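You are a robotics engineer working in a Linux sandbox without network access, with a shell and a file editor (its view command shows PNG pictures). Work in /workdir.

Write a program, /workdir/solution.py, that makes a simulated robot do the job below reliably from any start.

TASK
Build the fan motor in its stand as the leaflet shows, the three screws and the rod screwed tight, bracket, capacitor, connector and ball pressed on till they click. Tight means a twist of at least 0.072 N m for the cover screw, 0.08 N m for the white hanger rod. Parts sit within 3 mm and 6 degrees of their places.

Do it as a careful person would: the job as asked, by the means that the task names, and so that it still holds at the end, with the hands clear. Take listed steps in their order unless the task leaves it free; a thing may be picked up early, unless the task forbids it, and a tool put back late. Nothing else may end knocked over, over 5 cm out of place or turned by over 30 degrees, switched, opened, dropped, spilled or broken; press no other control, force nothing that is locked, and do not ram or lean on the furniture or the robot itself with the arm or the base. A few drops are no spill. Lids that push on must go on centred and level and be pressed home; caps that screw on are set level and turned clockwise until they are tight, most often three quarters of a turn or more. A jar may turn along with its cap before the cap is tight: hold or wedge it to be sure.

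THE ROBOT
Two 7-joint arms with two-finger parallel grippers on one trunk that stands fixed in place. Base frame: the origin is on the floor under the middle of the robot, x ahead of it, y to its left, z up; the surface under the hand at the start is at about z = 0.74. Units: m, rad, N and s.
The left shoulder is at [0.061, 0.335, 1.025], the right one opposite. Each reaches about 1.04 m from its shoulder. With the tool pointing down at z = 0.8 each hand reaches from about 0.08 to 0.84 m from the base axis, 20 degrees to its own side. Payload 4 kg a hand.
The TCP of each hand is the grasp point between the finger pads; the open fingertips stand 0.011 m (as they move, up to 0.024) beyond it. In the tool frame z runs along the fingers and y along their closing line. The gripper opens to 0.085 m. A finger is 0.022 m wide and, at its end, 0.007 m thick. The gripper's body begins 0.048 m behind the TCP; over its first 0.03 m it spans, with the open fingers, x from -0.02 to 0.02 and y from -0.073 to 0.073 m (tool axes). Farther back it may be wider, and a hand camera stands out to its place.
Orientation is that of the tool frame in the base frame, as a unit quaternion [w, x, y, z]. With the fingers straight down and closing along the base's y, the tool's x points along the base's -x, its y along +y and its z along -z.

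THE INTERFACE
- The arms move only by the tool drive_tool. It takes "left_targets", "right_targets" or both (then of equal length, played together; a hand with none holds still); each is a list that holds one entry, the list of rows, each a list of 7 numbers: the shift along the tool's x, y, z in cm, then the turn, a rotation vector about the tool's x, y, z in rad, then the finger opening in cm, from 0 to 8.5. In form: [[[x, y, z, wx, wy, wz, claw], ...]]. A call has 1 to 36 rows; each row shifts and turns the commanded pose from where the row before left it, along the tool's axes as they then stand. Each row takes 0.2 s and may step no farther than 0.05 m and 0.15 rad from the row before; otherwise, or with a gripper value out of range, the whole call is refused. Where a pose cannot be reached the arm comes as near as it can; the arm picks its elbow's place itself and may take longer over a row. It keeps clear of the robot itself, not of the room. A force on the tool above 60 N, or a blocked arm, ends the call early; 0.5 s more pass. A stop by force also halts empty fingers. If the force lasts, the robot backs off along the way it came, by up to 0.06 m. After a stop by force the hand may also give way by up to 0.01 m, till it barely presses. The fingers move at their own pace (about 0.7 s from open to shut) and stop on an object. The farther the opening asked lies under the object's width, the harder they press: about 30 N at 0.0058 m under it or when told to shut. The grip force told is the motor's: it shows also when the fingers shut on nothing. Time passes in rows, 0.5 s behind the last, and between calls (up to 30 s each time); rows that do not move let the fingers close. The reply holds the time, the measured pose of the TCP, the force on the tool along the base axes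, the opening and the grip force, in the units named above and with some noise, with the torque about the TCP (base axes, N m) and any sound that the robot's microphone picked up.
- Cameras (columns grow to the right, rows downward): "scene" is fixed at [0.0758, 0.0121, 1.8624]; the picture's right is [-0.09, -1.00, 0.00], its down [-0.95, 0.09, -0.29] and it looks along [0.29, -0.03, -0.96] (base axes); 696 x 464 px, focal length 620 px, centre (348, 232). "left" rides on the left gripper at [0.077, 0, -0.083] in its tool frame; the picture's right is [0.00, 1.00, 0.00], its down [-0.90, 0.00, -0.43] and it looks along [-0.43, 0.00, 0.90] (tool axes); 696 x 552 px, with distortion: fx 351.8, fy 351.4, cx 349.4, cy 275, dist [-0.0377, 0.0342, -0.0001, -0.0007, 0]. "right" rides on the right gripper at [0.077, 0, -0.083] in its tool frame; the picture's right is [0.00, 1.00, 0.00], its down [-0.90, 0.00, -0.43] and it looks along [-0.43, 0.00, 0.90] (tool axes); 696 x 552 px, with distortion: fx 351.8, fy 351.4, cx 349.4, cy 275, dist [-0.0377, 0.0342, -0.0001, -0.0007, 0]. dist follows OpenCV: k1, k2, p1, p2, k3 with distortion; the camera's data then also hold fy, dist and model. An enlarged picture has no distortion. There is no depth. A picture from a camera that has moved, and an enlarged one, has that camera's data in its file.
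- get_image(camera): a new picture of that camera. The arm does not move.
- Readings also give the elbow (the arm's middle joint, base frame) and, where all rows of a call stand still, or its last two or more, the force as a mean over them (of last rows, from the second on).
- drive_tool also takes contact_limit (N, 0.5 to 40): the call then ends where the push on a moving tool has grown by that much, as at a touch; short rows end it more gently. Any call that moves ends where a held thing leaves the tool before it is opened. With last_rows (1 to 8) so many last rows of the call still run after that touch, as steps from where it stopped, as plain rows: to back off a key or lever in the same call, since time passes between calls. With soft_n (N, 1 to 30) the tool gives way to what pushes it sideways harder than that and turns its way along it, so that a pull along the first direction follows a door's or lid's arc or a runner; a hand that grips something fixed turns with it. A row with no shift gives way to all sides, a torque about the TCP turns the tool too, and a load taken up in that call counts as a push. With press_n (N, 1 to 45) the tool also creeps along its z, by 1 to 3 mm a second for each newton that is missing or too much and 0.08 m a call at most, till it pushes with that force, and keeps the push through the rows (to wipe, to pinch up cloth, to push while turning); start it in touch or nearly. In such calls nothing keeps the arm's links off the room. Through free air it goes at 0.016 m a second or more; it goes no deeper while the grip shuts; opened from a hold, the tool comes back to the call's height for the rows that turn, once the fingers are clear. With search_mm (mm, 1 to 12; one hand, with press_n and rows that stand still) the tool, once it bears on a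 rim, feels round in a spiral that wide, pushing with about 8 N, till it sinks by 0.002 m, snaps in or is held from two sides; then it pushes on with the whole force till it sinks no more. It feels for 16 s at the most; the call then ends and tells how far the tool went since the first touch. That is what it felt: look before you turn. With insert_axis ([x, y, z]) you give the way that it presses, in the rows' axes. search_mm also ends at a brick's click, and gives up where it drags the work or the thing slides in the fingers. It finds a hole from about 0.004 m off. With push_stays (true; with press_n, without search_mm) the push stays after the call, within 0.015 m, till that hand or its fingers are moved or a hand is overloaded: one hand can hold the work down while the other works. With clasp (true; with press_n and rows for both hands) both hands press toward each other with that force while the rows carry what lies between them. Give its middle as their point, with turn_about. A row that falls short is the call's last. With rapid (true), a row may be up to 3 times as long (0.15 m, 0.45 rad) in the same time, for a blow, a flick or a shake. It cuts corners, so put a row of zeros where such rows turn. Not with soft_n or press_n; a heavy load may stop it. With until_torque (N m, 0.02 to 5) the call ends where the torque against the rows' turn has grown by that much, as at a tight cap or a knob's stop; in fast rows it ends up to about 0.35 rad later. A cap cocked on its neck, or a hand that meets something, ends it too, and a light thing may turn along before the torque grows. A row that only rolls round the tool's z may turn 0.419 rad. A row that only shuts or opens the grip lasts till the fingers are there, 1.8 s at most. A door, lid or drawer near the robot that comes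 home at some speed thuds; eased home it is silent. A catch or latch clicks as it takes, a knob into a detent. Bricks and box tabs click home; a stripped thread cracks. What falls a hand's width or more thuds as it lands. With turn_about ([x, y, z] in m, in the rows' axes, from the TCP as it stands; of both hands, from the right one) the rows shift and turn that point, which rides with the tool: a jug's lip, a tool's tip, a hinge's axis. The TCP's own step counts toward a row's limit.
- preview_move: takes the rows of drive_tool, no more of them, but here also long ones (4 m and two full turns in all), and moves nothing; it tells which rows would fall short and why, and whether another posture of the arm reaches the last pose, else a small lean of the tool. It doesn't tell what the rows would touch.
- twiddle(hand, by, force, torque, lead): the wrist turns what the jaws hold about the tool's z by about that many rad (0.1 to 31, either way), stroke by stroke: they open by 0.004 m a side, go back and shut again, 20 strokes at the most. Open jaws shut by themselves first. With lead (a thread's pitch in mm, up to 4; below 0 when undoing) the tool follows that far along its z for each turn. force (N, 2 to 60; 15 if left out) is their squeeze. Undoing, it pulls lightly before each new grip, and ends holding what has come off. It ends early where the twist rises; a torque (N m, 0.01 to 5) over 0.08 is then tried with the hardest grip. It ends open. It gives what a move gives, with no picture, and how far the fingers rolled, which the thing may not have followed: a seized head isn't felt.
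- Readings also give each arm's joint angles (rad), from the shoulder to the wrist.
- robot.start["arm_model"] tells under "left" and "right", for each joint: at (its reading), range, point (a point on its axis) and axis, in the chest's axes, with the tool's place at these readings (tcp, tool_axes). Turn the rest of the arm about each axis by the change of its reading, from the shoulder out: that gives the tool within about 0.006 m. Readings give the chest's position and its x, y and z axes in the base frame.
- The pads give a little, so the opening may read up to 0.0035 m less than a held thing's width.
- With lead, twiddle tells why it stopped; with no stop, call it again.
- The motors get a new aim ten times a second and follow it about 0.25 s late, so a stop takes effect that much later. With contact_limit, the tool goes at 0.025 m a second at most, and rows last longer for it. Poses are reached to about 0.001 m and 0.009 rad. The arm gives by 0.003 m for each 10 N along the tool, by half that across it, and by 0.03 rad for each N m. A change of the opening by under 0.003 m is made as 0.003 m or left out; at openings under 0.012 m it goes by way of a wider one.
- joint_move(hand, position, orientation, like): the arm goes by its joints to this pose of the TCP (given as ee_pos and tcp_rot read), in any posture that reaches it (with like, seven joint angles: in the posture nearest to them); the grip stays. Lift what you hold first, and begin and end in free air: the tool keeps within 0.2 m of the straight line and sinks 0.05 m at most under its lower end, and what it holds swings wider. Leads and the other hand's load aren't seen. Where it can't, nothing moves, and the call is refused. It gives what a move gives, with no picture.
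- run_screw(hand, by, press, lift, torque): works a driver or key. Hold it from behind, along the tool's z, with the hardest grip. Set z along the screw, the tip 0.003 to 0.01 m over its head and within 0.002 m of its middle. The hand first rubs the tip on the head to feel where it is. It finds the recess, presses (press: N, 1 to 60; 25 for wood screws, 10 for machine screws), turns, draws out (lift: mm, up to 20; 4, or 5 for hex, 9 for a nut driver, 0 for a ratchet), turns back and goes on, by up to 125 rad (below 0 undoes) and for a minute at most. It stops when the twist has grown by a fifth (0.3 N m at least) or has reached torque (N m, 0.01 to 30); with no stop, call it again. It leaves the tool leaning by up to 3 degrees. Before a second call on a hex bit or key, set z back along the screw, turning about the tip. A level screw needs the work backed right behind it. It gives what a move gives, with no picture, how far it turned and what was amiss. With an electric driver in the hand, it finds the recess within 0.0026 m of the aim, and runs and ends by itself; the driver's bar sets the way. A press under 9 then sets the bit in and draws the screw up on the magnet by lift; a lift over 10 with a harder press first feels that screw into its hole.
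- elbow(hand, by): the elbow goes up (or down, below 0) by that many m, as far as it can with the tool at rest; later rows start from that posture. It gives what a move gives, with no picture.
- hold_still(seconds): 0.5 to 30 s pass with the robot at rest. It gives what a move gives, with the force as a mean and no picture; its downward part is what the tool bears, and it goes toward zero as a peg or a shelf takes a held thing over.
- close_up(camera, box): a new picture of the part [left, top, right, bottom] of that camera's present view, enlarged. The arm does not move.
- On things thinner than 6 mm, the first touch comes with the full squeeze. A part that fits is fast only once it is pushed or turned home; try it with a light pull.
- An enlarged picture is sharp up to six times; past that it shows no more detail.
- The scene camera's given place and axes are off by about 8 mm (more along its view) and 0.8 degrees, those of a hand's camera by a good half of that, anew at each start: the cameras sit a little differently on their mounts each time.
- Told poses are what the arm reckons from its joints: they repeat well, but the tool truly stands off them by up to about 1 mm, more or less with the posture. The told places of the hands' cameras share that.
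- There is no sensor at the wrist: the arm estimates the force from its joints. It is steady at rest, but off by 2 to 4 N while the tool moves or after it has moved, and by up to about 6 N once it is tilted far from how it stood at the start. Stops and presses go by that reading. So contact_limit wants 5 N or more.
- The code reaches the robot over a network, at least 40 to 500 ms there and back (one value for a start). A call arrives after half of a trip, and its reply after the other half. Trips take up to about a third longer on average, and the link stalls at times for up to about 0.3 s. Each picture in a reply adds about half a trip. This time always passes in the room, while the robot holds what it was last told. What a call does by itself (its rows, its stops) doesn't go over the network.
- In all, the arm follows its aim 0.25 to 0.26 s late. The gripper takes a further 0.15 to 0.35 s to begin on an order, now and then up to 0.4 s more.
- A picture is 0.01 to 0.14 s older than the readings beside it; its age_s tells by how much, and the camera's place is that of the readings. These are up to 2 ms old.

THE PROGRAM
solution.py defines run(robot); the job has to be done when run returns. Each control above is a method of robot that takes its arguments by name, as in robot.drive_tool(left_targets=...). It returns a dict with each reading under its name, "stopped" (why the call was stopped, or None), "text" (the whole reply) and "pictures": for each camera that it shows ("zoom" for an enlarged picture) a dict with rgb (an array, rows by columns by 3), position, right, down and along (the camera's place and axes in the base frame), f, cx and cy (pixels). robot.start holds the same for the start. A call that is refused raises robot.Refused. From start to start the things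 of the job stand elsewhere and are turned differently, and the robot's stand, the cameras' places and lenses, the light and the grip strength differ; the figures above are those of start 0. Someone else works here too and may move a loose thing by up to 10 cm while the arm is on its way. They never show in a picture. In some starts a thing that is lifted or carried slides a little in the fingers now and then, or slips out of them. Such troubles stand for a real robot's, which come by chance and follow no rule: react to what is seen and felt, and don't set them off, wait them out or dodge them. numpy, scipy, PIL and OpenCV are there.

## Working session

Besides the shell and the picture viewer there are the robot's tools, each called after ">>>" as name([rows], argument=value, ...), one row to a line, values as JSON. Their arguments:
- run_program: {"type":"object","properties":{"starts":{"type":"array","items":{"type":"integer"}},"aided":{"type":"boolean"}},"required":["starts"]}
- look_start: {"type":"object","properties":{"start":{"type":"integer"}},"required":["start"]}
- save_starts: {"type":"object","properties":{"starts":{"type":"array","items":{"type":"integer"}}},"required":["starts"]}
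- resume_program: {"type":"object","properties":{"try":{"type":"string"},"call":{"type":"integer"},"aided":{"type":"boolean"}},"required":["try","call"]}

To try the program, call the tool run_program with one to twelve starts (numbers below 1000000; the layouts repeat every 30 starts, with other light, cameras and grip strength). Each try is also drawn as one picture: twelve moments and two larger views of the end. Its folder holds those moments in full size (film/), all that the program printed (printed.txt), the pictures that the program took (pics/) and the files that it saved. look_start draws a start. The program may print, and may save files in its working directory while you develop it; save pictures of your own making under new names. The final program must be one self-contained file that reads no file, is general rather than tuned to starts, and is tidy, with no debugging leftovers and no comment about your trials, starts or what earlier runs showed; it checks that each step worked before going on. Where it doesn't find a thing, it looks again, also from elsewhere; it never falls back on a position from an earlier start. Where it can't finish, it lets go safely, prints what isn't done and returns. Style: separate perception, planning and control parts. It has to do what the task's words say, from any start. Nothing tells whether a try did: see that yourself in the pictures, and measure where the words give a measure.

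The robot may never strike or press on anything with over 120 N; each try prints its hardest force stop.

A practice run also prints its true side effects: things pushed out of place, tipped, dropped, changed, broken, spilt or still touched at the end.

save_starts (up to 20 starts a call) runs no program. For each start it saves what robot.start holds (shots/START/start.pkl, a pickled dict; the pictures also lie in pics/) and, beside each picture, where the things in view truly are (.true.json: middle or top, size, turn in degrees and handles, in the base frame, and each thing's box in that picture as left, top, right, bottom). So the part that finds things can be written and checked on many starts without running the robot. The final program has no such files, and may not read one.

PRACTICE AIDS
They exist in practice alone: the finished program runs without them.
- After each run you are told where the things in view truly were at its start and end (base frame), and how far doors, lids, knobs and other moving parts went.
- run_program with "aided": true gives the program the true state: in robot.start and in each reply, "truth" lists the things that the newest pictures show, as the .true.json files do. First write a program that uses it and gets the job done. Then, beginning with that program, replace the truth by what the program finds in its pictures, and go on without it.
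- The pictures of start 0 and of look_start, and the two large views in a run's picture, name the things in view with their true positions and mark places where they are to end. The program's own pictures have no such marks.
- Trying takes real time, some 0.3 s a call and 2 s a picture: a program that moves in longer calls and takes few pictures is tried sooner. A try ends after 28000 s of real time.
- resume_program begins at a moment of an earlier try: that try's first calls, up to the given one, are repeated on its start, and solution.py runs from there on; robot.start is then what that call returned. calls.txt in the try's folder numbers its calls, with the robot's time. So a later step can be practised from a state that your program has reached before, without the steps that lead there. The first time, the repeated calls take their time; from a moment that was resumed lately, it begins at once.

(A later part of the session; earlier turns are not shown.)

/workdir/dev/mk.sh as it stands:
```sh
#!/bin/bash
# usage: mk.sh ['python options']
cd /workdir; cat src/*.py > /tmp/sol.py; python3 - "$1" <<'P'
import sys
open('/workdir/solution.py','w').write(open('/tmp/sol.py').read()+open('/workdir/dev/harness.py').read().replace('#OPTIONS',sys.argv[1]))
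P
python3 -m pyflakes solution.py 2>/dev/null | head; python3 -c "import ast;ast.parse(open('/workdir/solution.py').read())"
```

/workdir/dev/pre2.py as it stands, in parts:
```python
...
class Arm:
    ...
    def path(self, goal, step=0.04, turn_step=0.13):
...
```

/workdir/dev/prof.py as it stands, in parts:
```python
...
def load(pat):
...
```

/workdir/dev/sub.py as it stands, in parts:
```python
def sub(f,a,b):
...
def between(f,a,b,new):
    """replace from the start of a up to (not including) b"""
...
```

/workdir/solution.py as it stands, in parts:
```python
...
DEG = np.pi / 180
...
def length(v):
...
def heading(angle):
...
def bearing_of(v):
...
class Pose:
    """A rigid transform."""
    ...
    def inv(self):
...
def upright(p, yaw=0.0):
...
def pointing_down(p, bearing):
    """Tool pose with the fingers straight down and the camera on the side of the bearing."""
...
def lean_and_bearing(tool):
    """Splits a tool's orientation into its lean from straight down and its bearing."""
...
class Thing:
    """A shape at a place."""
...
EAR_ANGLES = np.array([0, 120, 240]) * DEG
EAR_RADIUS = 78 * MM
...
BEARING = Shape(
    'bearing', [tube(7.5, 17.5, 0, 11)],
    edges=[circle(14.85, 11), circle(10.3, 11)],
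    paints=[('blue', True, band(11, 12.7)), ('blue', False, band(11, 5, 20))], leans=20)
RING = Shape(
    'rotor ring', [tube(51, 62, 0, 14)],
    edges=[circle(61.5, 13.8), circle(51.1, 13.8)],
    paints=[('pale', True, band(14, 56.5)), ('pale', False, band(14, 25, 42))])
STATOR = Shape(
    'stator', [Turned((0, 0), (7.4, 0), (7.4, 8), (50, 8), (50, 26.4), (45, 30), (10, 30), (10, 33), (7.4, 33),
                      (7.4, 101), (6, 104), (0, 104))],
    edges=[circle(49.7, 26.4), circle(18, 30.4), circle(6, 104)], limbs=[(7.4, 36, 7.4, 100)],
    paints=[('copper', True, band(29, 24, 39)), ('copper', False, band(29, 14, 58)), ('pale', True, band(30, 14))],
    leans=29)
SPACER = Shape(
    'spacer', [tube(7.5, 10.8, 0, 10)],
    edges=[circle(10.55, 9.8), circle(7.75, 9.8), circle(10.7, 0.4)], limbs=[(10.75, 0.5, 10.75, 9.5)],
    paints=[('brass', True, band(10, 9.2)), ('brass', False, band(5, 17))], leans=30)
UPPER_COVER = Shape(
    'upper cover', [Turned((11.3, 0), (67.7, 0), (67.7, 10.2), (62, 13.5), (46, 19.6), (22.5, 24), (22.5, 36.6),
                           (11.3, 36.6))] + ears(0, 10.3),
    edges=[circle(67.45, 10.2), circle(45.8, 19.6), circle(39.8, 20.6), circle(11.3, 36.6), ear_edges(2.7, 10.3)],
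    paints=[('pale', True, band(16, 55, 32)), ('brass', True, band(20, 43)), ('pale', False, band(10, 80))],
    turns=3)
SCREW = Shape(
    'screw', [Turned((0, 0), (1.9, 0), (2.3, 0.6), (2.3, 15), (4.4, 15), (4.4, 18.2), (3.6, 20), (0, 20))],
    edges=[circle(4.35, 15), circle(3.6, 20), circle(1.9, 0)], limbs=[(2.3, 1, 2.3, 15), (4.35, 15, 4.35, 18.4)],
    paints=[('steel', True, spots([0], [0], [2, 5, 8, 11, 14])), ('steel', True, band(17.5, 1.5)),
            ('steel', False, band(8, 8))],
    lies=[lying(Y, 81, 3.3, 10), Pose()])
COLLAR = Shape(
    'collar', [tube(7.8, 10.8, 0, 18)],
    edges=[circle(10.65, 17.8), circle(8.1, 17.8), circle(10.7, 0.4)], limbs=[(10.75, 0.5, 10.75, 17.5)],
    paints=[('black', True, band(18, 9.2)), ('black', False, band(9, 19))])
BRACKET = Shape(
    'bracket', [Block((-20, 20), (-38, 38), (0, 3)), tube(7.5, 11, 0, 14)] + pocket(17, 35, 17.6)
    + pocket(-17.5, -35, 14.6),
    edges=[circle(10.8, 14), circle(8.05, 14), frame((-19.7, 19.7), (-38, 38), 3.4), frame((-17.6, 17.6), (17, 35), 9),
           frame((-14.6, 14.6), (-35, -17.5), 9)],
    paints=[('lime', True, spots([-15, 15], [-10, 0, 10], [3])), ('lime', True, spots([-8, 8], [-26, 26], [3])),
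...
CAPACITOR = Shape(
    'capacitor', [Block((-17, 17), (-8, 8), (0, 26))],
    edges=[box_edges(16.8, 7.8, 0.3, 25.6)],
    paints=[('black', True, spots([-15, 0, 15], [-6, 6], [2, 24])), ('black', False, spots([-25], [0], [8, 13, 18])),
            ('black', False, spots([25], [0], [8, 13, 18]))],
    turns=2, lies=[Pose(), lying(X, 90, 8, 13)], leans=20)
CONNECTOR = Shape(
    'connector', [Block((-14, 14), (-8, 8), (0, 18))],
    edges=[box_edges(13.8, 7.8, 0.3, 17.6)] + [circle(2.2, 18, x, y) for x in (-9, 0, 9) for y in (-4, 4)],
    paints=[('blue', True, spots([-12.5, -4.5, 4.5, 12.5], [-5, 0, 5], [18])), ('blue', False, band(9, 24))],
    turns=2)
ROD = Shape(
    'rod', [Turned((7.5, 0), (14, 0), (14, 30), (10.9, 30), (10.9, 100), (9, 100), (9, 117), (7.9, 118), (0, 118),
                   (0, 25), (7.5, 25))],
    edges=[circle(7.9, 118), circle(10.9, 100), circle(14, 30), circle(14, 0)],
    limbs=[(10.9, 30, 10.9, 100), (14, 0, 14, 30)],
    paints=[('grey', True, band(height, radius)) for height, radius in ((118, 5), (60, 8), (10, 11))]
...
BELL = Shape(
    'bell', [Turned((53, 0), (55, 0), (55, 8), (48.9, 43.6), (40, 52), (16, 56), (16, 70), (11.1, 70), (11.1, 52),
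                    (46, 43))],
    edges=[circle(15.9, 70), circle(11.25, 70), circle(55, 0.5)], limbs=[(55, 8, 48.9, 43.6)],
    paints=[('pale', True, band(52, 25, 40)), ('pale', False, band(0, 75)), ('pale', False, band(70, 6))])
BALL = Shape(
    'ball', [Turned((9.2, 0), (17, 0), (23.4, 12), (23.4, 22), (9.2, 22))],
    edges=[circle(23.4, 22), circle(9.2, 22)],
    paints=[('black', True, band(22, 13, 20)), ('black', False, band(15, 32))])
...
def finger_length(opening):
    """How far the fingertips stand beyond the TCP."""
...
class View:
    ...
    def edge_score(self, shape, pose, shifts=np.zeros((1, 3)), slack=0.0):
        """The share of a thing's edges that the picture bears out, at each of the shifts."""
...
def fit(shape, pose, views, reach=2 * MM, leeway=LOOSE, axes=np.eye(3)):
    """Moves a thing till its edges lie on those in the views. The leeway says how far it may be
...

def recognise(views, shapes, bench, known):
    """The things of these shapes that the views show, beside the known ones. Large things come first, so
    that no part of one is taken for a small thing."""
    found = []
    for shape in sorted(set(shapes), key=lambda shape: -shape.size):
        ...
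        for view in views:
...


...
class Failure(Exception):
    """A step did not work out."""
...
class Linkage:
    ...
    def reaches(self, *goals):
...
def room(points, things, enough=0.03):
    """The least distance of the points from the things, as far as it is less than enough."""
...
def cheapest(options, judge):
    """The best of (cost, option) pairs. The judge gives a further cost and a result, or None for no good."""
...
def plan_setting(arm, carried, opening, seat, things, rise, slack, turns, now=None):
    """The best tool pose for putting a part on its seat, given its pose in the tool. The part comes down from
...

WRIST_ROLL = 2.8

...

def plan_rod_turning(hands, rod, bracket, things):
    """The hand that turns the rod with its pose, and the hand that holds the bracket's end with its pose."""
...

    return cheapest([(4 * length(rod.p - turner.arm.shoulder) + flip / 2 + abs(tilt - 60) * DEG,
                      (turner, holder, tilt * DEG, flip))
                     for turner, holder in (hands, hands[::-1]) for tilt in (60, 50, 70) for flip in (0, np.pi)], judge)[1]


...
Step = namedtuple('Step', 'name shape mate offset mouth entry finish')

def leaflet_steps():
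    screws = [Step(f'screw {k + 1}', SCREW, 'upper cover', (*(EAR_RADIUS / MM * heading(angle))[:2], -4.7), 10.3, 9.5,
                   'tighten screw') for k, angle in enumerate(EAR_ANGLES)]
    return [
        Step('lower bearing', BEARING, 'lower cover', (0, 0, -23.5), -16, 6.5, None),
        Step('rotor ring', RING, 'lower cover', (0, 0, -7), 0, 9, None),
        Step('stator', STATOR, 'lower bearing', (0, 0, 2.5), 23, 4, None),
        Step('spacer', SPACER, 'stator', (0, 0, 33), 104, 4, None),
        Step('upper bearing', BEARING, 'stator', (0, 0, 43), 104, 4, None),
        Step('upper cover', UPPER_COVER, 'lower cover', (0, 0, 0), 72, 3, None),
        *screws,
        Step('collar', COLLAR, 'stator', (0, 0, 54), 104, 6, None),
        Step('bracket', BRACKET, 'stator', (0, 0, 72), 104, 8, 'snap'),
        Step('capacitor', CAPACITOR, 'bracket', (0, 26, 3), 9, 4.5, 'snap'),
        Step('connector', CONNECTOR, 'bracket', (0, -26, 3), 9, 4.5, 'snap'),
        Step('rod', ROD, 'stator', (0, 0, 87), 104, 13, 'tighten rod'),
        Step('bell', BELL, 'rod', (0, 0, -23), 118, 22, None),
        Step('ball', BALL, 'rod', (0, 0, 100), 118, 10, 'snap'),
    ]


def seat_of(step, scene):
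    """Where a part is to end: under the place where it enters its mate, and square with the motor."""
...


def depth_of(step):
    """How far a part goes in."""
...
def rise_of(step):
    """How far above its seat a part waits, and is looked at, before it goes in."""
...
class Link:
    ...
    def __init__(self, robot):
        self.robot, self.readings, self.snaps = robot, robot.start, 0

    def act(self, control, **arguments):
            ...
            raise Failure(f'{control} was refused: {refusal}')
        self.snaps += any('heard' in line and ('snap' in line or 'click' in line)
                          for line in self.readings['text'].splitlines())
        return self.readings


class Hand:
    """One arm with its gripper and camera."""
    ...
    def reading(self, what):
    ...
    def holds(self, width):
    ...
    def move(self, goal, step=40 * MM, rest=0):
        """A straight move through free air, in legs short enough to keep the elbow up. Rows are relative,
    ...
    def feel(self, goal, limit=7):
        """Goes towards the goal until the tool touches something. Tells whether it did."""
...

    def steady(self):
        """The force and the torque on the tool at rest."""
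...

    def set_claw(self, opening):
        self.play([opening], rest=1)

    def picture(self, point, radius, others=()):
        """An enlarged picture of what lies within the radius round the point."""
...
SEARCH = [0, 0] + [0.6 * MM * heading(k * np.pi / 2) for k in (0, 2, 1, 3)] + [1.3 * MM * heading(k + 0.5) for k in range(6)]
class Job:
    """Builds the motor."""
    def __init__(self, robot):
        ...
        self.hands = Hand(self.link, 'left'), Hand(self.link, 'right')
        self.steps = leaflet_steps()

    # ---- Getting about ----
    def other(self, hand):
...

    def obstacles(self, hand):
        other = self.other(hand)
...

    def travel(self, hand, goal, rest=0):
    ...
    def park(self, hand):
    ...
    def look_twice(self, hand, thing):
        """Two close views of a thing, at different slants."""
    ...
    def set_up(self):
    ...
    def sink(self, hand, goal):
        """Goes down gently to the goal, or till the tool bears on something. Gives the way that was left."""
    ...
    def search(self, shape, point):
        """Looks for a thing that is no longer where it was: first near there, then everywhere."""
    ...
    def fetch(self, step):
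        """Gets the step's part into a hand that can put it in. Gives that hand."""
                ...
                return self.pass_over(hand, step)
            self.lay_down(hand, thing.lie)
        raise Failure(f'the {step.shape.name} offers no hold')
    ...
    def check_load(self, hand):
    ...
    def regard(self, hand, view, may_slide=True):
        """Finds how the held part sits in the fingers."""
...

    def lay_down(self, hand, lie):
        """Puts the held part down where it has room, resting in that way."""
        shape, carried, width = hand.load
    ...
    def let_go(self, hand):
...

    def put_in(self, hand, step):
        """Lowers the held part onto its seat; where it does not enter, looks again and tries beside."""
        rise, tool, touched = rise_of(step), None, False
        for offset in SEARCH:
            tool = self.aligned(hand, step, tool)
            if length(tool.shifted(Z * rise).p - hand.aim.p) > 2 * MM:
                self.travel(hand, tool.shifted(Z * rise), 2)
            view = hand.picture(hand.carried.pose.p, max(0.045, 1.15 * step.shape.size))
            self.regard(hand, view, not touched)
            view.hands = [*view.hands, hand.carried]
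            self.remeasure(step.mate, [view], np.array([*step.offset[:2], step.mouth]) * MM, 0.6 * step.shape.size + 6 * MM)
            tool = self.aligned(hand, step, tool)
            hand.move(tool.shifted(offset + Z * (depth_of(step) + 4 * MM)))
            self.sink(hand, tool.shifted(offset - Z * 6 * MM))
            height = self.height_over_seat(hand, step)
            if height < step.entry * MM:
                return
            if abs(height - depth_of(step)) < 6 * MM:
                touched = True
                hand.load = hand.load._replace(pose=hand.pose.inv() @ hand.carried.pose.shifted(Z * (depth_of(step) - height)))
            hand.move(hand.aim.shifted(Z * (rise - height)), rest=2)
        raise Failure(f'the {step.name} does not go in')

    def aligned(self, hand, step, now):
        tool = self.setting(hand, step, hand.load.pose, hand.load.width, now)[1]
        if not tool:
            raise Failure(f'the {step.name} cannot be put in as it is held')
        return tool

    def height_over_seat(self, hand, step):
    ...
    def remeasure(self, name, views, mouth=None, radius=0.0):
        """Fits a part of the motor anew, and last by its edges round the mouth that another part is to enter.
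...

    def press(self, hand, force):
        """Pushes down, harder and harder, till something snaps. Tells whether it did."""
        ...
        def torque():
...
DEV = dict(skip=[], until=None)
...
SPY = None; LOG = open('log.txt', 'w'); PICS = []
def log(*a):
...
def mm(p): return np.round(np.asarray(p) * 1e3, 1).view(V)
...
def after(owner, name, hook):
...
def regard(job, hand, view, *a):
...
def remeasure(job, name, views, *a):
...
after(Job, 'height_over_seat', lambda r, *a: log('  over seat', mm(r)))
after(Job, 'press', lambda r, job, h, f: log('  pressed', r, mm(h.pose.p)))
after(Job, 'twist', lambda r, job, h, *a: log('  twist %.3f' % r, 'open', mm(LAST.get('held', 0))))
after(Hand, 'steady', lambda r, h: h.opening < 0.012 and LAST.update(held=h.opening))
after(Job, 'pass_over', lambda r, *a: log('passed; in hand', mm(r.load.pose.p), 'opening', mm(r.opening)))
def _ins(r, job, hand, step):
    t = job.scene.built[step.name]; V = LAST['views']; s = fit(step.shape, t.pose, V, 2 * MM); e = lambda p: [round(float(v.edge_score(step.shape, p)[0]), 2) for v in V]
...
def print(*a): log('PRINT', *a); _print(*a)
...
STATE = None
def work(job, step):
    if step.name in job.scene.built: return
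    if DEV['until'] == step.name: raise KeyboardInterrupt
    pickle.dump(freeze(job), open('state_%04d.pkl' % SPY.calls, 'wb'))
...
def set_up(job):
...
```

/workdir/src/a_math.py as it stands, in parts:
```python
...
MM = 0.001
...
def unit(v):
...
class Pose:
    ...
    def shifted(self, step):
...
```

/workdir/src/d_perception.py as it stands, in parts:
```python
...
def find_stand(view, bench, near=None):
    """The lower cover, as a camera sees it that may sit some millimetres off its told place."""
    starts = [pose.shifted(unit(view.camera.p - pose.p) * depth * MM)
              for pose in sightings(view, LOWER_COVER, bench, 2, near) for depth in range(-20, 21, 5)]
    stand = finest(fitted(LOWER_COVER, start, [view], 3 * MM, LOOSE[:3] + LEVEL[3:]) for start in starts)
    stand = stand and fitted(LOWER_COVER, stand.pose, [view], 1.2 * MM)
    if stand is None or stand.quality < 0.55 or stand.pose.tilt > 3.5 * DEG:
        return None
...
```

View /tmp/m.png

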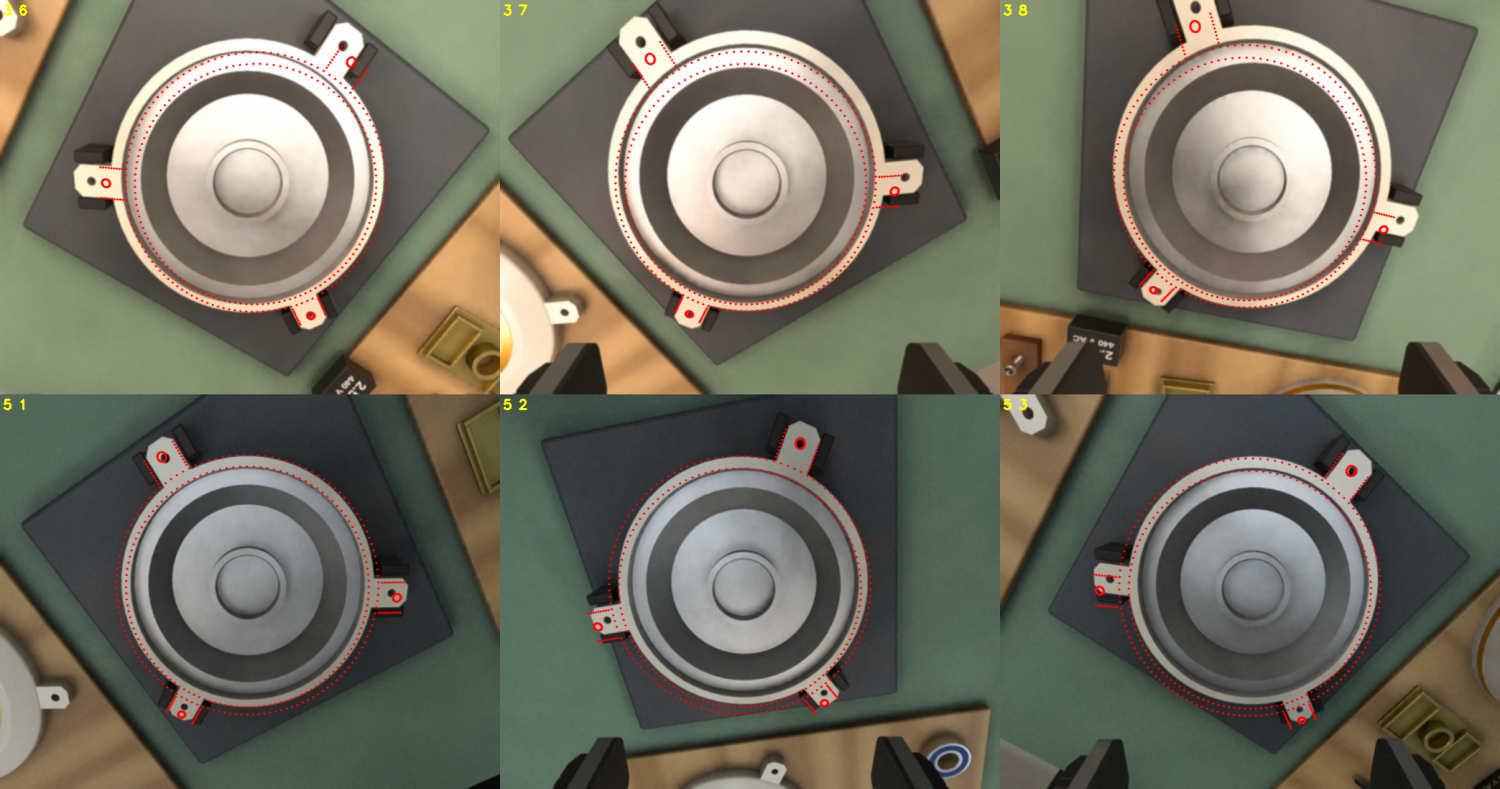

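```bash
cd /workdir && python3 - <<'E'
import sys; sys.path.insert(0,'dev')
from sub import *
sub('d','''    starts = [pose.shifted(unit(view.camera.p - pose.p) * depth * MM)
              for pose in sightings(view, LOWER_COVER, bench, 2, near) for depth in range(-20, 21, 5)]
''','''    starts = [pose for guess in sightings(view, LOWER_COVER, bench, 2, near) for depth in range(-28, 29, 7)
              for pose in sightings(view, LOWER_COVER, bench + depth * MM, 1, (guess.p, 18 * MM))]
''')
E
python3 dev/stand.py | sed 's/np.float64//g; s/array//' | awk '{printf "%s | ", $0; if (NR%2==0) print ""}' | cut -c1-170
```

```text
026_start3 0 (([-1.  , -5.25, -8.76]), (-0.3), (0.6), (0.85)) 2.4 | 026_start3 1 (([-4.36, -1.26, -9.76]), (-0.2), (0.5), (0.92)) 1.3 | 
026_start3 2 (([-0.92,  3.6 , -9.7 ]), (-0.2), (0.3), (0.92)) 1.3 | 026_start3 3 (([-0.88, -5.62, -9.62]), (-0.2), (0.4), (0.88)) 1.3 | 
026_start3 4 (([-3.35,  1.65, -9.69]), (-0.2), (0.4), (0.92)) 1.2 | 026_start3 5 (([-3.3 , -4.13, -9.67]), (-0.2), (0.4), (0.92)) 1.3 | 
026_start3 6 (([ 6.14,  2.18, 10.19]), (-0.0), (0.8), (0.88)) 1.3 | 026_start3 7 (([ 6.33, -3.28,  9.73]), (-0.0), (0.5), (0.88)) 1.3 | 
026_start3 8 (([1.3 , 5.36, 9.43]), (-0.0), (1.0), (0.83)) 1.2 | 026_start5 0 (([ -2.39,   1.3 , -11.63]), (0.2), (0.2), (0.86)) 2.3 | 
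026_start5 1 (([ -4.68,   4.  , -10.68]), (0.1), (0.2), (0.92)) 1.3 | 026_start5 2 (([  2.77,   6.79, -10.57]), (0.1), (0.3), (0.92)) 1.3 | 
026_start5 3 (([ -5.13,  -4.83, -10.98]), (0.1), (0.2), (0.9)) 1.4 | 026_start5 4 (([ -0.94,   6.43, -10.87]), (0.1), (0.3), (0.92)) 1.3 | 
026_start5 5 (([ -6.34,  -0.26, -10.88]), (0.1), (0.1), (0.92)) 1.4 | 026_start6 0 (([-0.22,  5.23, -5.53]), (-0.3), (0.5), (0.84)) 2.8 | 
026_start6 1 (([ 2.14,  4.16, -5.92]), (-0.3), (0.1), (0.9)) 1.3 | 026_start6 2 (([ 4.56,  0.14, -6.21]), (-0.4), (0.1), (0.9)) 1.3 | 
026_start6 3 (([-2.32,  2.61, -6.2 ]), (-0.4), (0.1), (0.9)) 1.4 | 026_start6 4 (([ 0.95, -6.88, -2.3 ]), (-0.3), (0.7), (0.91)) 1.3 | 
026_start6 5 (([-5.18, -2.51, -2.52]), (-0.2), (0.7), (0.92)) 1.3 | 026_start6 6 (([ 6.93, -1.48, -2.62]), (-0.2), (0.7), (0.88)) 1.3 | 
026_start0 0 (([ 2.94, -3.81,  7.46]), (0.5), (0.5), (0.86)) 2.6 | 026_start0 1 (([ 1.43, -4.96,  5.01]), (0.5), (0.3), (0.9)) 1.4 | 
026_start0 2 (([-3.04, -4.62,  5.14]), (0.6), (0.3), (0.9)) 1.3 | 026_start0 3 (([3.81, 0.11, 5.48]), (0.6), (0.2), (0.87)) 1.3 | 
026_start0 4 (([ 0.35, -4.49,  2.04]), (-0.4), (0.4), (0.92)) 1.4 | 026_start0 5 (([-1.55, -2.95,  2.03]), (-0.4), (0.3), (0.9)) 1.4 | 
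026_start0 6 (([ 3.43, -2.4 ,  2.12]), (-0.4), (0.4), (0.89)) 1.4 | 025_start2 0 (([-3.45, -2.72,  0.32]), (-0.1), (0.5), (0.86)) 2.6 | 
025_start2 1 (([-2.43, -0.57,  0.16]), (-0.0), (0.5), (0.92)) 1.5 | 025_start2 2 (([-0.39,  0.98, -0.17]), (-0.0), (0.3), (0.92)) 1.4 | 
025_start2 3 (([-1.87, -2.29,  0.02]), (-0.0), (0.4), (0.86)) 1.4 | 025_start2 4 (([0.14, 3.29, 3.23]), (-0.3), (0.5), (0.88)) 1.5 | 
025_start2 5 (([2.74, 0.12, 3.33]), (-0.3), (0.3), (0.88)) 1.3 | 025_start2 6 (([-3.22,  1.8 ,  3.24]), (-0.3), (0.6), (0.87)) 1.4 | 
```

```bash
cd /workdir && sed -i 's/stand.quality < 0.55/stand.quality < 0.65/' src/d_perception.py; grep -h "press_n\|insert_axis" runs/0[01]*_start0/solution.py | sed 's/^ *//' | sort | uniq -c | sort -rn | head -12 | cut -c1-260; grep -l "snap" runs/0[01]*/printed.txt runs/0[01]*/log.txt 2>/dev/null; grep -h -B3 -A2 "snap" runs/0[01]*/log.txt runs/0[01]*/printed.txt 2>/dev/null | cut -c1-220 | head -50
```

```text
     11 r=a.drive([],rest=3,press_n=press,search_mm=search); say('search',a); print(r['text'][:400])
      5 self.aim=self.pose if (r['stopped'] or 'press_n' in options) else last
      3 r=a.drive([],rest=8,press_n=f); say('press %d'%f,a); print(txt(r))
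runs/017_start0/printed.txt
runs/019_start0/printed.txt
press 20 t 598.5 p [469.2   9.4 859.8] F [-3.8 -1.4 18.2] M [-0.18 -0.14 -0.06] open 0.0208 29.8 stop None []
['stops so far: 1']
press 30 t 601.1 p [469.3   9.7 858.8] F [-6.5 -4.  28.4] M [-0.08 -0.08 -0.04] open 0.0208 29.9 stop None []
['heard: snap', 'stops so far: 1']
MOVE right [0.4678 0.0078 0.95  ] [-0.0009 -0.0019 -0.017 ] None
MOVE right [ 0.463 -0.248  0.95 ] [-0.0019 -0.0011 -0.0172] None
--
press 10 t 625.8 p [469.2  35.8 870.3] F [-0.5  1.8  9.6] M [-0.09 -0.09  0.  ] open 0.0339 29.6 stop None []
['stops so far: 1']
press 20 t 628.3 p [469.6  36.3 869.1] F [-4.  -0.9 21.2] M [-0.33  0.11 -0.01] open 0.0339 29.4 stop None []
['heard: snap', 'stops so far: 1']
press 30 t 630.8 p [469.7  37.2 868.4] F [-4.5 -0.7 28.2] M [-0.15  0.06 -0.16] open 0.0339 29.9 stop None []
['stops so far: 1']
--
press 10 t 930.9 p [469.6   8.4 978.9] F [ 0.  -0.3  8.4] M [-0.17  0.17 -0.12] open 0.0467 30.2 stop None []
['stops so far: 2, the hardest at 69 N']
press 20 t 933.5 p [470.5   8.8 977.7] F [-0.2 -1.3 19.8] M [-0.14  0.1  -0.05] open 0.0467 29.5 stop None []
['heard: snap', 'stops so far: 2, the hardest at 69 N']
press 30 t 936.0 p [471.4   9.  962.2] F [-0.9 -0.3 21.2] M [-0.18  0.02 -0.13] open 0.0467 29.0 stop None []
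['stops so far: 2, the hardest at 69 N']
```

```bash
cd /workdir && sed -n 900,935p runs/026_start0/calls.txt | awk '{printf "%s:%s:%s ", $1,$2,$4}'; echo; grep -h -i "twiddle\|strokes" runs/01[5-9]*/printed.txt | cut -c1-260 | head -20; grep -h twiddle runs/01[5-9]*/calls.txt | head -30 | tr '\n' ';'
```

```text
900:1933.8:drive_tool 901:1935.5:drive_tool 902:1937.7:drive_tool 903:1939.4:drive_tool 904:1943.2:drive_tool 905:1946.8:drive_tool 906:1948.9:drive_tool 907:1952.8:drive_tool 908:1955.2:drive_tool 909:1957.0:drive_tool 910:1960.8:drive_tool 911:1964.2:elbow 912:1965.5:drive_tool 913:1969.6:drive_tool 914:1980.0:drive_tool 915:1989.9:drive_tool 916:1999.8:drive_tool 917:2009.8:drive_tool 918:2019.9:drive_tool 919:2027.6:drive_tool 920:2057.4:twiddle 921:2058.7:drive_tool 922:2060.1:drive_tool 923:2061.4:drive_tool 924:2065.4:drive_tool 925:2067.2:drive_tool 926:2068.6:drive_tool 927:2070.9:drive_tool 928:2074.4:drive_tool 929:2078.4:drive_tool 930:2078.8:close_up 931:2080.9:drive_tool 932:2082.5:drive_tool 933:2082.9:close_up 934:2085.9:drive_tool 935:2088.2:drive_tool 
twiddle 0.134 [-0.17  0.03 -0.03] [0.1 0.6 0.6] -0.03 0.0144 0.8155 ['fingers rolled: 0.017', 'strokes: 2', 'stopped: the twist at the wrist rose to the torque asked for']
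twiddle -0.2 [ 0.09 -0.27  0.  ] [-1.2  0.2 -2. ] -0.002 0.0144 0.8155 ['fingers rolled: 0.401', 'strokes: 1']
['stops so far: 1', 'fingers rolled: 6.004', 'strokes: 4']
['stops so far: 1', 'fingers rolled: 6.004', 'strokes: 3']
['stops so far: 1', 'fingers rolled: 6.004', 'strokes: 3']
['stops so far: 1', 'fingers rolled: 6.004', 'strokes: 3']
['stops so far: 1', 'fingers rolled: 6.004', 'strokes: 3']
['stops so far: 1', 'fingers rolled: 6.004', 'strokes: 3']
402 696.1 s twiddle;405 704.3 s twiddle;394 720.7 s twiddle;396 744.2 s twiddle;398 776.9 s twiddle;400 809.6 s twiddle;402 842.0 s twiddle;404 874.3 s twiddle;
```

```bash
cd /workdir && python3 - <<'E'
import sys; sys.path.insert(0,'dev')
from sub import *
# ---- planning
between('e','WRIST_ROLL = 2.8','def plan_rod_turning(','''# How fingertips push on a part in the motor: their opening and the height of the part's top, in mm.
PUSHES = {BEARING: (18, 11), STATOR: (0, 104), SPACER: (17.5, 10), UPPER_COVER: (26, 36.6), SCREW: (0, 20),
          COLLAR: (17.5, 18), BRACKET: (25, 3), CAPACITOR: (0, 26), CONNECTOR: (0, 18), ROD: (0, 118), BALL: (20, 22)}


def plan_push(hands, step, scene):
    """The hand that sets its fingertips on a seated part, its pose there, its opening and the rise it starts from."""
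    opening, top = np.array(PUSHES[step.shape]) * MM
    carried = pointing_down(Z * (top + finger_length(opening)), np.pi / 2).inv()
    rise = max(depth_of(step) - top, step.entry * MM) + 8 * MM
    for hand in hands:
        tool = plan_setting(hand.arm, carried, opening, scene.built[step.name].pose, scene.things, rise, MM, 0)[1]
        if tool:
            return hand, tool, opening, rise
    raise Failure(f'the {step.name} is out of reach')


SCREW_PITCH, ROD_PITCH = 1.0 * MM, 1.5 * MM
WRIST_ROLL = 2.8


def plan_screw_strokes(hands, screw, motor):
    """The hand that turns a screw, how far beside its TCP it holds the head, and the bearings between which
    it turns. In long strokes the head is held near the pads' edge, so that they stay clear of the cover's dome."""
    def judge(option):
        hand, offset, middle = option
        roll = hand.arm.roll(screw_tool(screw, offset, middle))
        first, last = middle + min(np.pi / 2, WRIST_ROLL - roll), middle - min(np.pi / 2, WRIST_ROLL + roll)
        if not hand.arm.reaches(*(screw_tool(screw, offset, b, 0.025) for b in (first, middle, last))):
            return None
        return last - first + np.pi, (hand, offset, first, middle, last)

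    outward = bearing_of(screw.p - motor.p)
    plan = cheapest([(0.5 * rank + length(screw.p - hand.arm.shoulder), (hand, offset, middle))
                     for rank, hand in enumerate(hands)
                     for offset, middle in ((-6.5 * MM, outward), (6.5 * MM, outward + np.pi))], judge)[1]
    if not plan:
        raise Failure('the screw is out of reach')
    return plan


def screw_tool(screw, offset, bearing, lift):
    """The tool pose with its fingertips that far above the underside of a seated screw's head."""
    return pointing_down(screw.p - heading(bearing) * offset + Z * (15 * MM + finger_length(9 * MM) + lift), bearing)


''')
sub('e','''    return cheapest([(4 * length(rod.p - turner.arm.shoulder) + flip / 2 + abs(tilt - 60) * DEG,
                      (turner, holder, tilt * DEG, flip))
                     for turner, holder in (hands, hands[::-1]) for tilt in (60, 50, 70) for flip in (0, np.pi)], judge)[1]
''','''    plan = cheapest([(4 * length(rod.p - turner.arm.shoulder) + flip / 2 + abs(tilt - 60) * DEG,
                      (turner, holder, tilt * DEG, flip))
                     for turner, holder in (hands, hands[::-1]) for tilt in (60, 50, 70) for flip in (0, np.pi)], judge)[1]
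    if not plan:
        raise Failure('the rod is out of reach')
    return plan
''')
between('e','def leaflet_steps():','def seat_of(','''def leaflet_steps():
    screws = [Step(f'screw {k + 1}', SCREW, 'upper cover', (*(EAR_RADIUS / MM * heading(angle))[:2], -4.7), 10.3, 7.5,
                   'tighten screw') for k, angle in enumerate(EAR_ANGLES)]
    return [
        Step('lower bearing', BEARING, 'lower cover', (0, 0, -23.5), -16, 6, None),
        Step('rotor ring', RING, 'lower cover', (0, 0, -7), 0, 8, None),
        Step('stator', STATOR, 'lower bearing', (0, 0, 2.5), 23, 2.5, None),
        Step('spacer', SPACER, 'stator', (0, 0, 33), 104, 2.5, None),
        Step('upper bearing', BEARING, 'stator', (0, 0, 43), 104, 2.5, None),
        Step('upper cover', UPPER_COVER, 'lower cover', (0, 0, 0), 72, 2.5, None),
        *screws,
        Step('collar', COLLAR, 'stator', (0, 0, 54), 104, 2, None),
        Step('bracket', BRACKET, 'stator', (0, 0, 72), 104, 4, 'snap'),
        Step('capacitor', CAPACITOR, 'bracket', (0, 26, 3), 9, 4, 'snap'),
        Step('connector', CONNECTOR, 'bracket', (0, -26, 3), 9, 4, 'snap'),
        Step('rod', ROD, 'stator', (0, 0, 87), 104, 12, 'tighten rod'),
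        Step('bell', BELL, 'rod', (0, 0, -23), 118, 18, None),
        Step('ball', BALL, 'rod', (0, 0, 100), 118, 6, 'snap'),
    ]


''')
# ---- perception
sub('d','''def recognise(views''','''def looks_seated(thing, views):
    """Whether the views bear a part out where it is to be, and not better higher up or askew."""
    def score(pose):
        return np.mean([view.edge_score(thing.shape, pose)[0] for view in views])

    free = fit(thing.shape, thing.pose, views)
    astray = abs(free.p[2] - thing.pose.p[2]) > 1.8 * MM or free.tilt > 5 * DEG
    return score(thing.pose) > 0.25 and not (astray and score(free) > score(thing.pose) + 0.12)


def recognise(views''')
# ---- control
sub('f','self.robot, self.readings, self.snaps = robot, robot.start, 0','self.robot, self.readings, self.snapped = robot, robot.start, False')
sub('f','''        self.snaps += any('heard' in line and ('snap' in line or 'click' in line)
                          for line in self.readings['text'].splitlines())''','''        self.snapped |= any('heard' in line and ('snap' in line or 'click' in line)
                            for line in self.readings['text'].splitlines())''')
between('f','    def steady(self):','    def set_claw(','''    def push(self, force, stir=0.0):
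        """Presses straight down with that force for a while, going round in a circle of that radius."""
        circle_ = [self.aim.shifted(stir * heading(k * np.pi / 4)) for k in range(10)] + [self.aim]
        self.play(circle_ if stir else [], 3 if stir else 8, press_n=force, insert_axis=(-Z @ self.aim.R).tolist())
        self.aim = self.pose

    def twiddle(self, angle, torque, lead=0.0):
        """Turns what is between the fingers clockwise. Tells whether the twist rose to that torque."""
        reply = self.link.act('twiddle', hand=self.name, by=angle, force=30, torque=torque, lead=lead / MM)
        self.aim, self.claw = self.pose, self.opening
        return 'torque asked' in (reply['stopped'] or '')

''')
between('g','    def put_in(self, hand, step):','    def aligned(','''    def put_in(self, hand, step):
        """Lowers the held part onto its seat; where it does not enter, looks again and tries beside.
        Gives how far above its seat it has stopped."""
        rise, depth, tool, may_slide, slid = rise_of(step), depth_of(step), None, step.shape is not SCREW, 0.0
        for offset in SEARCH:
            tool = self.aligned(hand, step, tool)
            if length(tool.shifted(Z * rise).p - hand.aim.p) > 2 * MM:
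                self.travel(hand, tool.shifted(Z * rise), 2)
            view = hand.picture(hand.carried.pose.p, max(0.045, 1.15 * step.shape.size))
            self.regard(hand, view, may_slide)
            view.hands = [*view.hands, hand.carried]
            self.remeasure(step.mate, [view], np.array([*step.offset[:2], step.mouth]) * MM, 0.6 * step.shape.size + 6 * MM)
            tool = self.aligned(hand, step, tool)
            hand.move(tool.shifted(offset + Z * (depth + 6 * MM)))
            self.sink(hand, tool.shifted(offset - Z * 8 * MM))
            if step.entry * MM < self.height_over_seat(hand, step) < depth - 3 * MM:
                hand.push(8, 1.5 * MM)
                self.check_load(hand)
            height = self.height_over_seat(hand, step)
            if height < max(step.entry * MM, depth - 20 * MM):
                return height
            if abs(slid + height - depth) < 7 * MM:
                may_slide, slid = False, slid + height - depth
                hand.load = hand.load._replace(pose=hand.pose.inv() @ hand.carried.pose.shifted(Z * (depth - height)))
            hand.move(hand.aim.shifted(Z * (rise - self.height_over_seat(hand, step))), rest=2)
        raise Failure(f'the {step.name} does not go in')

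''')
between('g','    def press(self, hand, force):',None,'''    def press(self, hand, forces):
        """Pushes down, harder and harder, till something snaps or slides."""
        start = hand.pose.p[2]
        for force in forces:
            if not self.link.snapped and start - hand.pose.p[2] < 5 * MM:
                hand.push(force)

    def gauge(self, step, then=None):
        """Feels with the fingertips how far a part stands above its seat; if asked, after doing something to it."""
        hand, tool, opening, rise = plan_push(self.by_nearness(), step, self.scene)
        self.park(self.other(hand))
        hand.set_claw(opening)
        self.travel(hand, tool.shifted(Z * rise))
        height = self.sink(hand, tool.shifted(-Z * 6 * MM)) - 6 * MM
        if then and height > -3 * MM:
            then(hand)
            hand.move(hand.aim.shifted(Z * 3 * MM))
            height = self.sink(hand, tool.shifted(-Z * 6 * MM)) - 6 * MM
        hand.move(tool.shifted(Z * rise))
        return height

    def inspect(self, step):
        """Makes sure that a part is on its seat: by sight, and by touch where a doubt remains."""
        sure = self.scene.built[step.name].quality > 0
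        views = self.look_twice(self.by_nearness()[0], self.scene.built[step.name])
        self.remeasure(step.name, views)
        seated = looks_seated(self.scene.built[step.name], views)
        if step.shape in PUSHES and not (sure and seated):
            seated = abs(self.gauge(step, lambda hand: hand.push(10, MM))) < 2.2 * MM
        if not seated:
            self.unbuild(step)

    def unbuild(self, step):
        """Takes note that a part is not on its seat after all."""
        self.lost.append(self.scene.built.pop(step.name))
        raise Failure(f'the {step.name} is not on its seat')

    def snap_home(self, step):
        if not self.link.snapped:
            self.gauge(step, lambda hand: self.press(hand, (22, 32, 42)))
        if not self.link.snapped:
            self.unbuild(step)

    # ---- Screwing ----

    def tighten_screw(self, step):
        screw = self.scene.built[step.name].pose
        tight = False
        for _ in range(8):
            height = self.gauge(step)
            if not -3 * MM < height < step.entry * MM:
                self.unbuild(step)
            if tight and height < 1.2 * MM:
                return
            hand, offset, first, middle, last = plan_screw_strokes(self.by_nearness(), screw, self.scene.motor)
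            self.park(self.other(hand))
            hand.set_claw(16 * MM)
            turns = max(height / SCREW_PITCH, 0) + 0.5
            self.wind_screw(hand, functools.partial(screw_tool, screw, offset), first, last, turns)
            tight = self.nip_screw(hand, screw, middle)
        raise Failure(f'{step.name} does not come tight')

    def wind_screw(self, hand, tool_at, first, last, turns):
        """Runs a screw down in long strokes, till the turns are made or the head slips from the pads."""
        forth = [tool_at(bearing, MM) for bearing in np.linspace(first, last, 11)]
        back = [tool_at(bearing, 3.5 * MM) for bearing in np.linspace(last, first, 9)]
        self.travel(hand, tool_at(first, 0.02))
        self.sink(hand, back[-1])
        for stroke in range(int(turns * 2 * np.pi / (first - last)) + 1):
            if hand.play([*back[:9 * (stroke > 0)], forth[0], 0.0, *forth[1:], 16 * MM], rapid=True):
                hand.set_claw(16 * MM)
                break
        hand.move(hand.aim.shifted(Z * 0.012))

    def nip_screw(self, hand, screw, middle):
        """A short turn with the head in the middle of the pads. Tells whether the screw is tight."""
        start = screw_tool(screw, 0, middle + 0.2, 0)
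        hand.move(start.shifted(Z * 0.012))
        self.sink(hand, start)
        hand.move(hand.aim.shifted(Z * 0.3 * MM))
        tight = hand.twiddle(0.4, 0.12)
        hand.move(hand.aim.shifted(Z * 0.015))
        return tight

    def tighten_rod(self, step):
        rod, bracket = (self.scene.built[name].pose for name in (step.name, 'bracket'))
        tight = False
        for _ in range(4):
            height = self.gauge(step)
            if not -3 * MM < height < step.entry * MM:
                self.unbuild(step)
            if tight and height < 1.5 * MM:
                return
            turner, turning, holder, holding = plan_rod_turning(self.hands, rod, upright(bracket.p, self.scene.motor.yaw),
                                                                self.scene.things)
            self.park(turner)
            holder.set_claw(56 * MM)
            self.travel(holder, holding @ Pose(-Z * 0.05))
            holder.feel(holding, 10)
            holder.set_claw(0)
            tight = self.turn_rod(turner, turning, height)
            self.park(turner)
            holder.set_claw(56 * MM)
            holder.move(holding @ Pose(-Z * 0.05))
        raise Failure('the rod does not come tight')

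    def turn_rod(self, hand, turning, height):
        """Runs the rod nearly down in long strokes, and then turns it till the twist rises. Tells whether it did."""
        rolls = [turning @ upright((0, 0, 0), roll) for roll in np.linspace(-2.5, 2.5, 13)]
        advance = ROD_PITCH * 5 / (2 * np.pi)
        hand.set_claw(32 * MM)
        self.travel(hand, rolls[0].shifted(Z * 0.05))
        self.sink(hand, rolls[0])
        strokes = int((height - 0.6 * MM) / advance)
        for stroke in range(strokes):
            forth = [pose.shifted(-Z * advance * (stroke + k / 12)) for k, pose in enumerate(rolls)]
            back = [pose.shifted(-Z * advance * (stroke + 1)) for pose in rolls[::-1]]
            if hand.play([0.0, *forth[1:], 32 * MM, *back[1:7 if stroke == strokes - 1 else 13]], rapid=True):
                break
        tight = any(hand.twiddle(6.0, 0.15, ROD_PITCH) for _ in range(3))
        hand.set_claw(32 * MM)
        hand.move(hand.aim.shifted(Z * 0.06))
        return tight

    # ---- The steps ----

    def place(self, step):
        hand = self.fetch(step)
        self.link.snapped = False
        height = self.put_in(hand, step)
        if step.finish == 'snap':
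            self.press(hand, (20, 30))
        self.scene.built[step.name] = Thing(step.shape, seat_of(step, self.scene), float(height < step.entry * MM))
        self.let_go(hand)

    def recover(self):
        """Gets both hands free after something has failed, and finds what has been lost."""
        for hand in self.hands:
            if hand.load and not hand.holds(hand.load.width):
                self.lost.append(hand.carried)
                hand.load = None
            if not hand.load and hand.opening > hand.claw + 2 * MM:
                hand.set_claw(hand.opening + 8 * MM)
        for hand in self.hands:
            if hand.load:
                self.lay_down(hand)
        while self.lost:
            thing = self.lost.pop()
            self.search(thing.shape, thing.middle)

    def work(self, step):
        finish = {'snap': self.snap_home, 'tighten screw': self.tighten_screw, 'tighten rod': self.tighten_rod}
        for _ in range(10):
            try:
                self.recover()
                if step.name not in self.scene.built:
                    self.place(step)
                if step.finish:
                    finish[step.finish](step)
                if step.shape is not SCREW:
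                    self.inspect(step)
                return
            except Failure as failure:
                print(f'{step.name}: {failure}')
        raise Failure(f'the {step.name} is not in')


def run(robot):
    job = Job(robot)
    job.set_up()
    for step in job.steps:
        job.work(step)
    for hand in job.hands:
        job.park(hand)
''')
sub('g','        self.steps = leaflet_steps()\n','        self.steps, self.lost = leaflet_steps(), []\n')
sub('g','''    def obstacles(self, hand):''','''    def by_nearness(self):
        return sorted(self.hands, key=lambda hand: length(hand.aim.p - self.scene.motor.p))

    def obstacles(self, hand):''')
sub('g','self.lay_down(hand, thing.lie)','self.lay_down(hand)')
sub('g','''    def lay_down(self, hand, lie):
        """Puts the held part down where it has room, resting in that way."""''','''    def lay_down(self, hand):
        """Puts the held part down where it has room."""''')
# harness
sub('h',"after(Job, 'press', lambda r, job, h, f: log('  pressed', r, mm(h.pose.p)))","after(Hand, 'push', lambda r, h, f, s=0: log('  pushed', f, mm(s), mm(h.pose.p), 'F', h.reading('force'), h.link.snapped))\nafter(Job, 'gauge', lambda r, job, step, *a: log('  gauged', mm(r)))")
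between('h',"after(Job, 'twist'","after(Job, 'pass_over'",'''def peek(h):
    if not DEV.get('peek'): return ''
    h.picture(h.pose @ (Z * 0.024), 0.03); c = [o for o in SPY.truth or [] if o['name'] in ('cover screw', 'white hanger rod')]
    return [(o['centre'], o['yaw']) for o in c if length(np.array(o['centre'][:2]) - h.pose.p[:2]) < 0.015]
after(Hand, 'twiddle', lambda r, h, *a: log('  twiddled', r, a, mm(h.pose.p), 'bearing %.0f' % (lean_and_bearing(h.pose)[1] / DEG), mm(h.opening), peek(h)))
after(Job, 'wind_screw', lambda r, job, h, t, f, l, turns: log('  wound', turns, 'first %.0f last %.0f' % (f / DEG, l / DEG), peek(h)))
''')
sub('h',"def _ins(r, job, hand, step):","def _ins(r, job, step):")
sub('h',"    if step.name in job.scene.built: return\n","    if STATE and step.name in STATE['built']: return\n")
E
cat >> dev/x_twid.py <<'E'
_play = Hand.play
def play(h, poses, rest=0, **o):
    r = _play(h, poses, rest, **o)
    if o.get('rapid'): log('   stroke', r, peek(h))
    return r
Hand.play = play
_nip = Job.nip_screw
NIPS = []
def nip(job, hand, screw, middle):
    r = _nip(job, hand, screw, middle); NIPS.append(r)
    if r and NIPS.count(True) == 1:
        tw = Hand.twiddle
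        for t in (0.12, 0.16, 0.22, 0.3):
            Hand.twiddle = lambda h, a, q: tw(h, a, t)
            _nip(job, hand, screw, middle)
        Hand.twiddle = tw
    return r
Job.nip_screw = nip
_wind = Job.wind_screw
def wind(job, hand, t, f, l, turns):
    _wind(job, hand, t, f, l, turns - 2 if turns > 4 and True in NIPS else turns)
Job.wind_screw = wind
E
dev/mk.sh "DEV['until']='screw 3'; DEV['peek']=1"; cat dev/x_twid.py >> solution.py
```

```text
(no output)
```

>>> resume_program(try="026_start0", call=258, aided=true)

```text
start 0: the program ran to its end; ended at 561 s after 30 calls; force stops 0; side effects: none; picture: runs/027_start0/film.png
truly, at the start (base frame, m): ball bearing middle [0.338, 0.163, 0.753], turned -90.0 degrees; rotor ring middle [0.403, 0.383, 0.755], turned -90.0 degrees; wound stator middle [0.634, 0.405, 0.792], turned 64.0 degrees; brass spacer middle [0.338, 0.298, 0.753], turned -90.0 degrees; ball bearing middle [0.338, 0.233, 0.753], turned -90.0 degrees; upper motor cover middle [0.517, 0.218, 0.766], turned -90.0 degrees; black collar middle [0.339, -0.338, 0.757], turned 119.0 degrees; white bell cover middle [0.563, -0.178, 0.783], turned -90.0 degrees; cover screw middle [0.401, -0.124, 0.752], turned 44.0 degrees; cover screw middle [0.338, -0.183, 0.758], turned -90.0 degrees; cover screw middle [0.324, -0.245, 0.752], turned 39.0 degrees; clip bracket middle [0.463, -0.168, 0.755], turned -90.0 degrees; black box capacitor middle [0.463, -0.248, 0.761], turned -90.0 degrees; blue connector middle [0.514, -0.264, 0.757], turned -25.0 degrees; white hanger rod middle [0.578, -0.283, 0.807], turned -90.0 degrees; black hanger ball middle [0.596, -0.419, 0.759], turned -119.0 degrees
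truly, at the end (base frame, m): ball bearing middle [0.469, 0.007, 0.763], turned -90.0 degrees; rotor ring middle [0.469, 0.007, 0.781], turned -132.0 degrees; wound stator middle [0.468, 0.007, 0.812], turned 1.0 degrees; brass spacer middle [0.469, 0.007, 0.798], turned -132.0 degrees; ball bearing middle [0.469, 0.007, 0.808], turned -114.0 degrees; upper motor cover middle [0.478, 0.007, 0.799], turned -90.0 degrees; black collar middle [0.339, -0.338, 0.757], turned 119.0 degrees; white bell cover middle [0.563, -0.178, 0.783], turned -90.0 degrees; cover screw middle [0.4, -0.124, 0.751], turned 101.0 degrees; cover screw middle [0.546, 0.006, 0.79], turned -110.0 degrees; cover screw middle [0.324, -0.246, 0.751], turned -18.0 degrees; clip bracket middle [0.463, -0.168, 0.755], turned -90.0 degrees; black box capacitor middle [0.463, -0.248, 0.761], turned -90.0 degrees; blue connector middle [0.514, -0.264, 0.757], turned -25.0 degrees; white hanger rod middle [0.578, -0.283, 0.807], turned -90.0 degrees; lower motor cover middle [0.478, 0.007, 0.766], turned -90.0 degrees
nk, hand in enumerate(hands)
                     ^^^^^^^^^^^^^^^^^^^^^^^^^^^^^^^^^^
                     for offset, middle in ((-6.5 * MM, outward), (6.5 * MM, outward + np.pi))], judge)[1]
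                     ^^^^^^^^^^^^^^^^^^^^^^^^^^^^^^^^^^^^^^^^^^^^^^^^^^^^^^^^^^^^^^^^^^^^^^^^^^^^^^^^^^
  File "solution.py", line 979, in cheapest
    verdict = judge(option)
  File "solution.py", line 1200, in judge
    roll = hand.arm.roll(screw_tool(screw, offset, middle))
                         ~~~~~~~~~~^^^^^^^^^^^^^^^^^^^^^^^
TypeError: screw_tool() missing 1 required positional argument: 'lift'
```

```bash
cd /workdir && sed -i 's/roll = hand.arm.roll(screw_tool(screw, offset, middle))/roll = hand.arm.roll(screw_tool(screw, offset, middle, 0))/' src/e_planning.py; dev/mk.sh "DEV['until']='screw 3'; DEV['peek']=1"; cat dev/x_twid.py >> solution.py; tail -22 runs/027_start0/log.txt | head -12 | cut -c1-200
```

```text
    return _work(job, step)
  File "solution.py", line 1938, in work
    finish[step.finish](step)
    ~~~~~~~~~~~~~~~~~~~^^^^^^
  File "solution.py", line 1834, in tighten_screw
    hand, offset, first, middle, last = plan_screw_strokes(self.by_nearness(), screw, self.scene.motor)
                                        ~~~~~~~~~~~~~~~~~~^^^^^^^^^^^^^^^^^^^^^^^^^^^^^^^^^^^^^^^^^^^^^
  File "solution.py", line 1207, in plan_screw_strokes
    plan = cheapest([(0.5 * rank + length(screw.p - hand.arm.shoulder), (hand, offset, middle))
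           ~~~~~~~~^^^^^^^^^^^^^^^^^^^^^^^^^^^^^^^^^^^^^^^^^^^^^^^^^^^^^^^^^^^^^^^^^^^^^^^^^^^^
                     for rank, hand in enumerate(hands)
                     ^^^^^^^^^^^^^^^^^^^^^^^^^^^^^^^^^^
```

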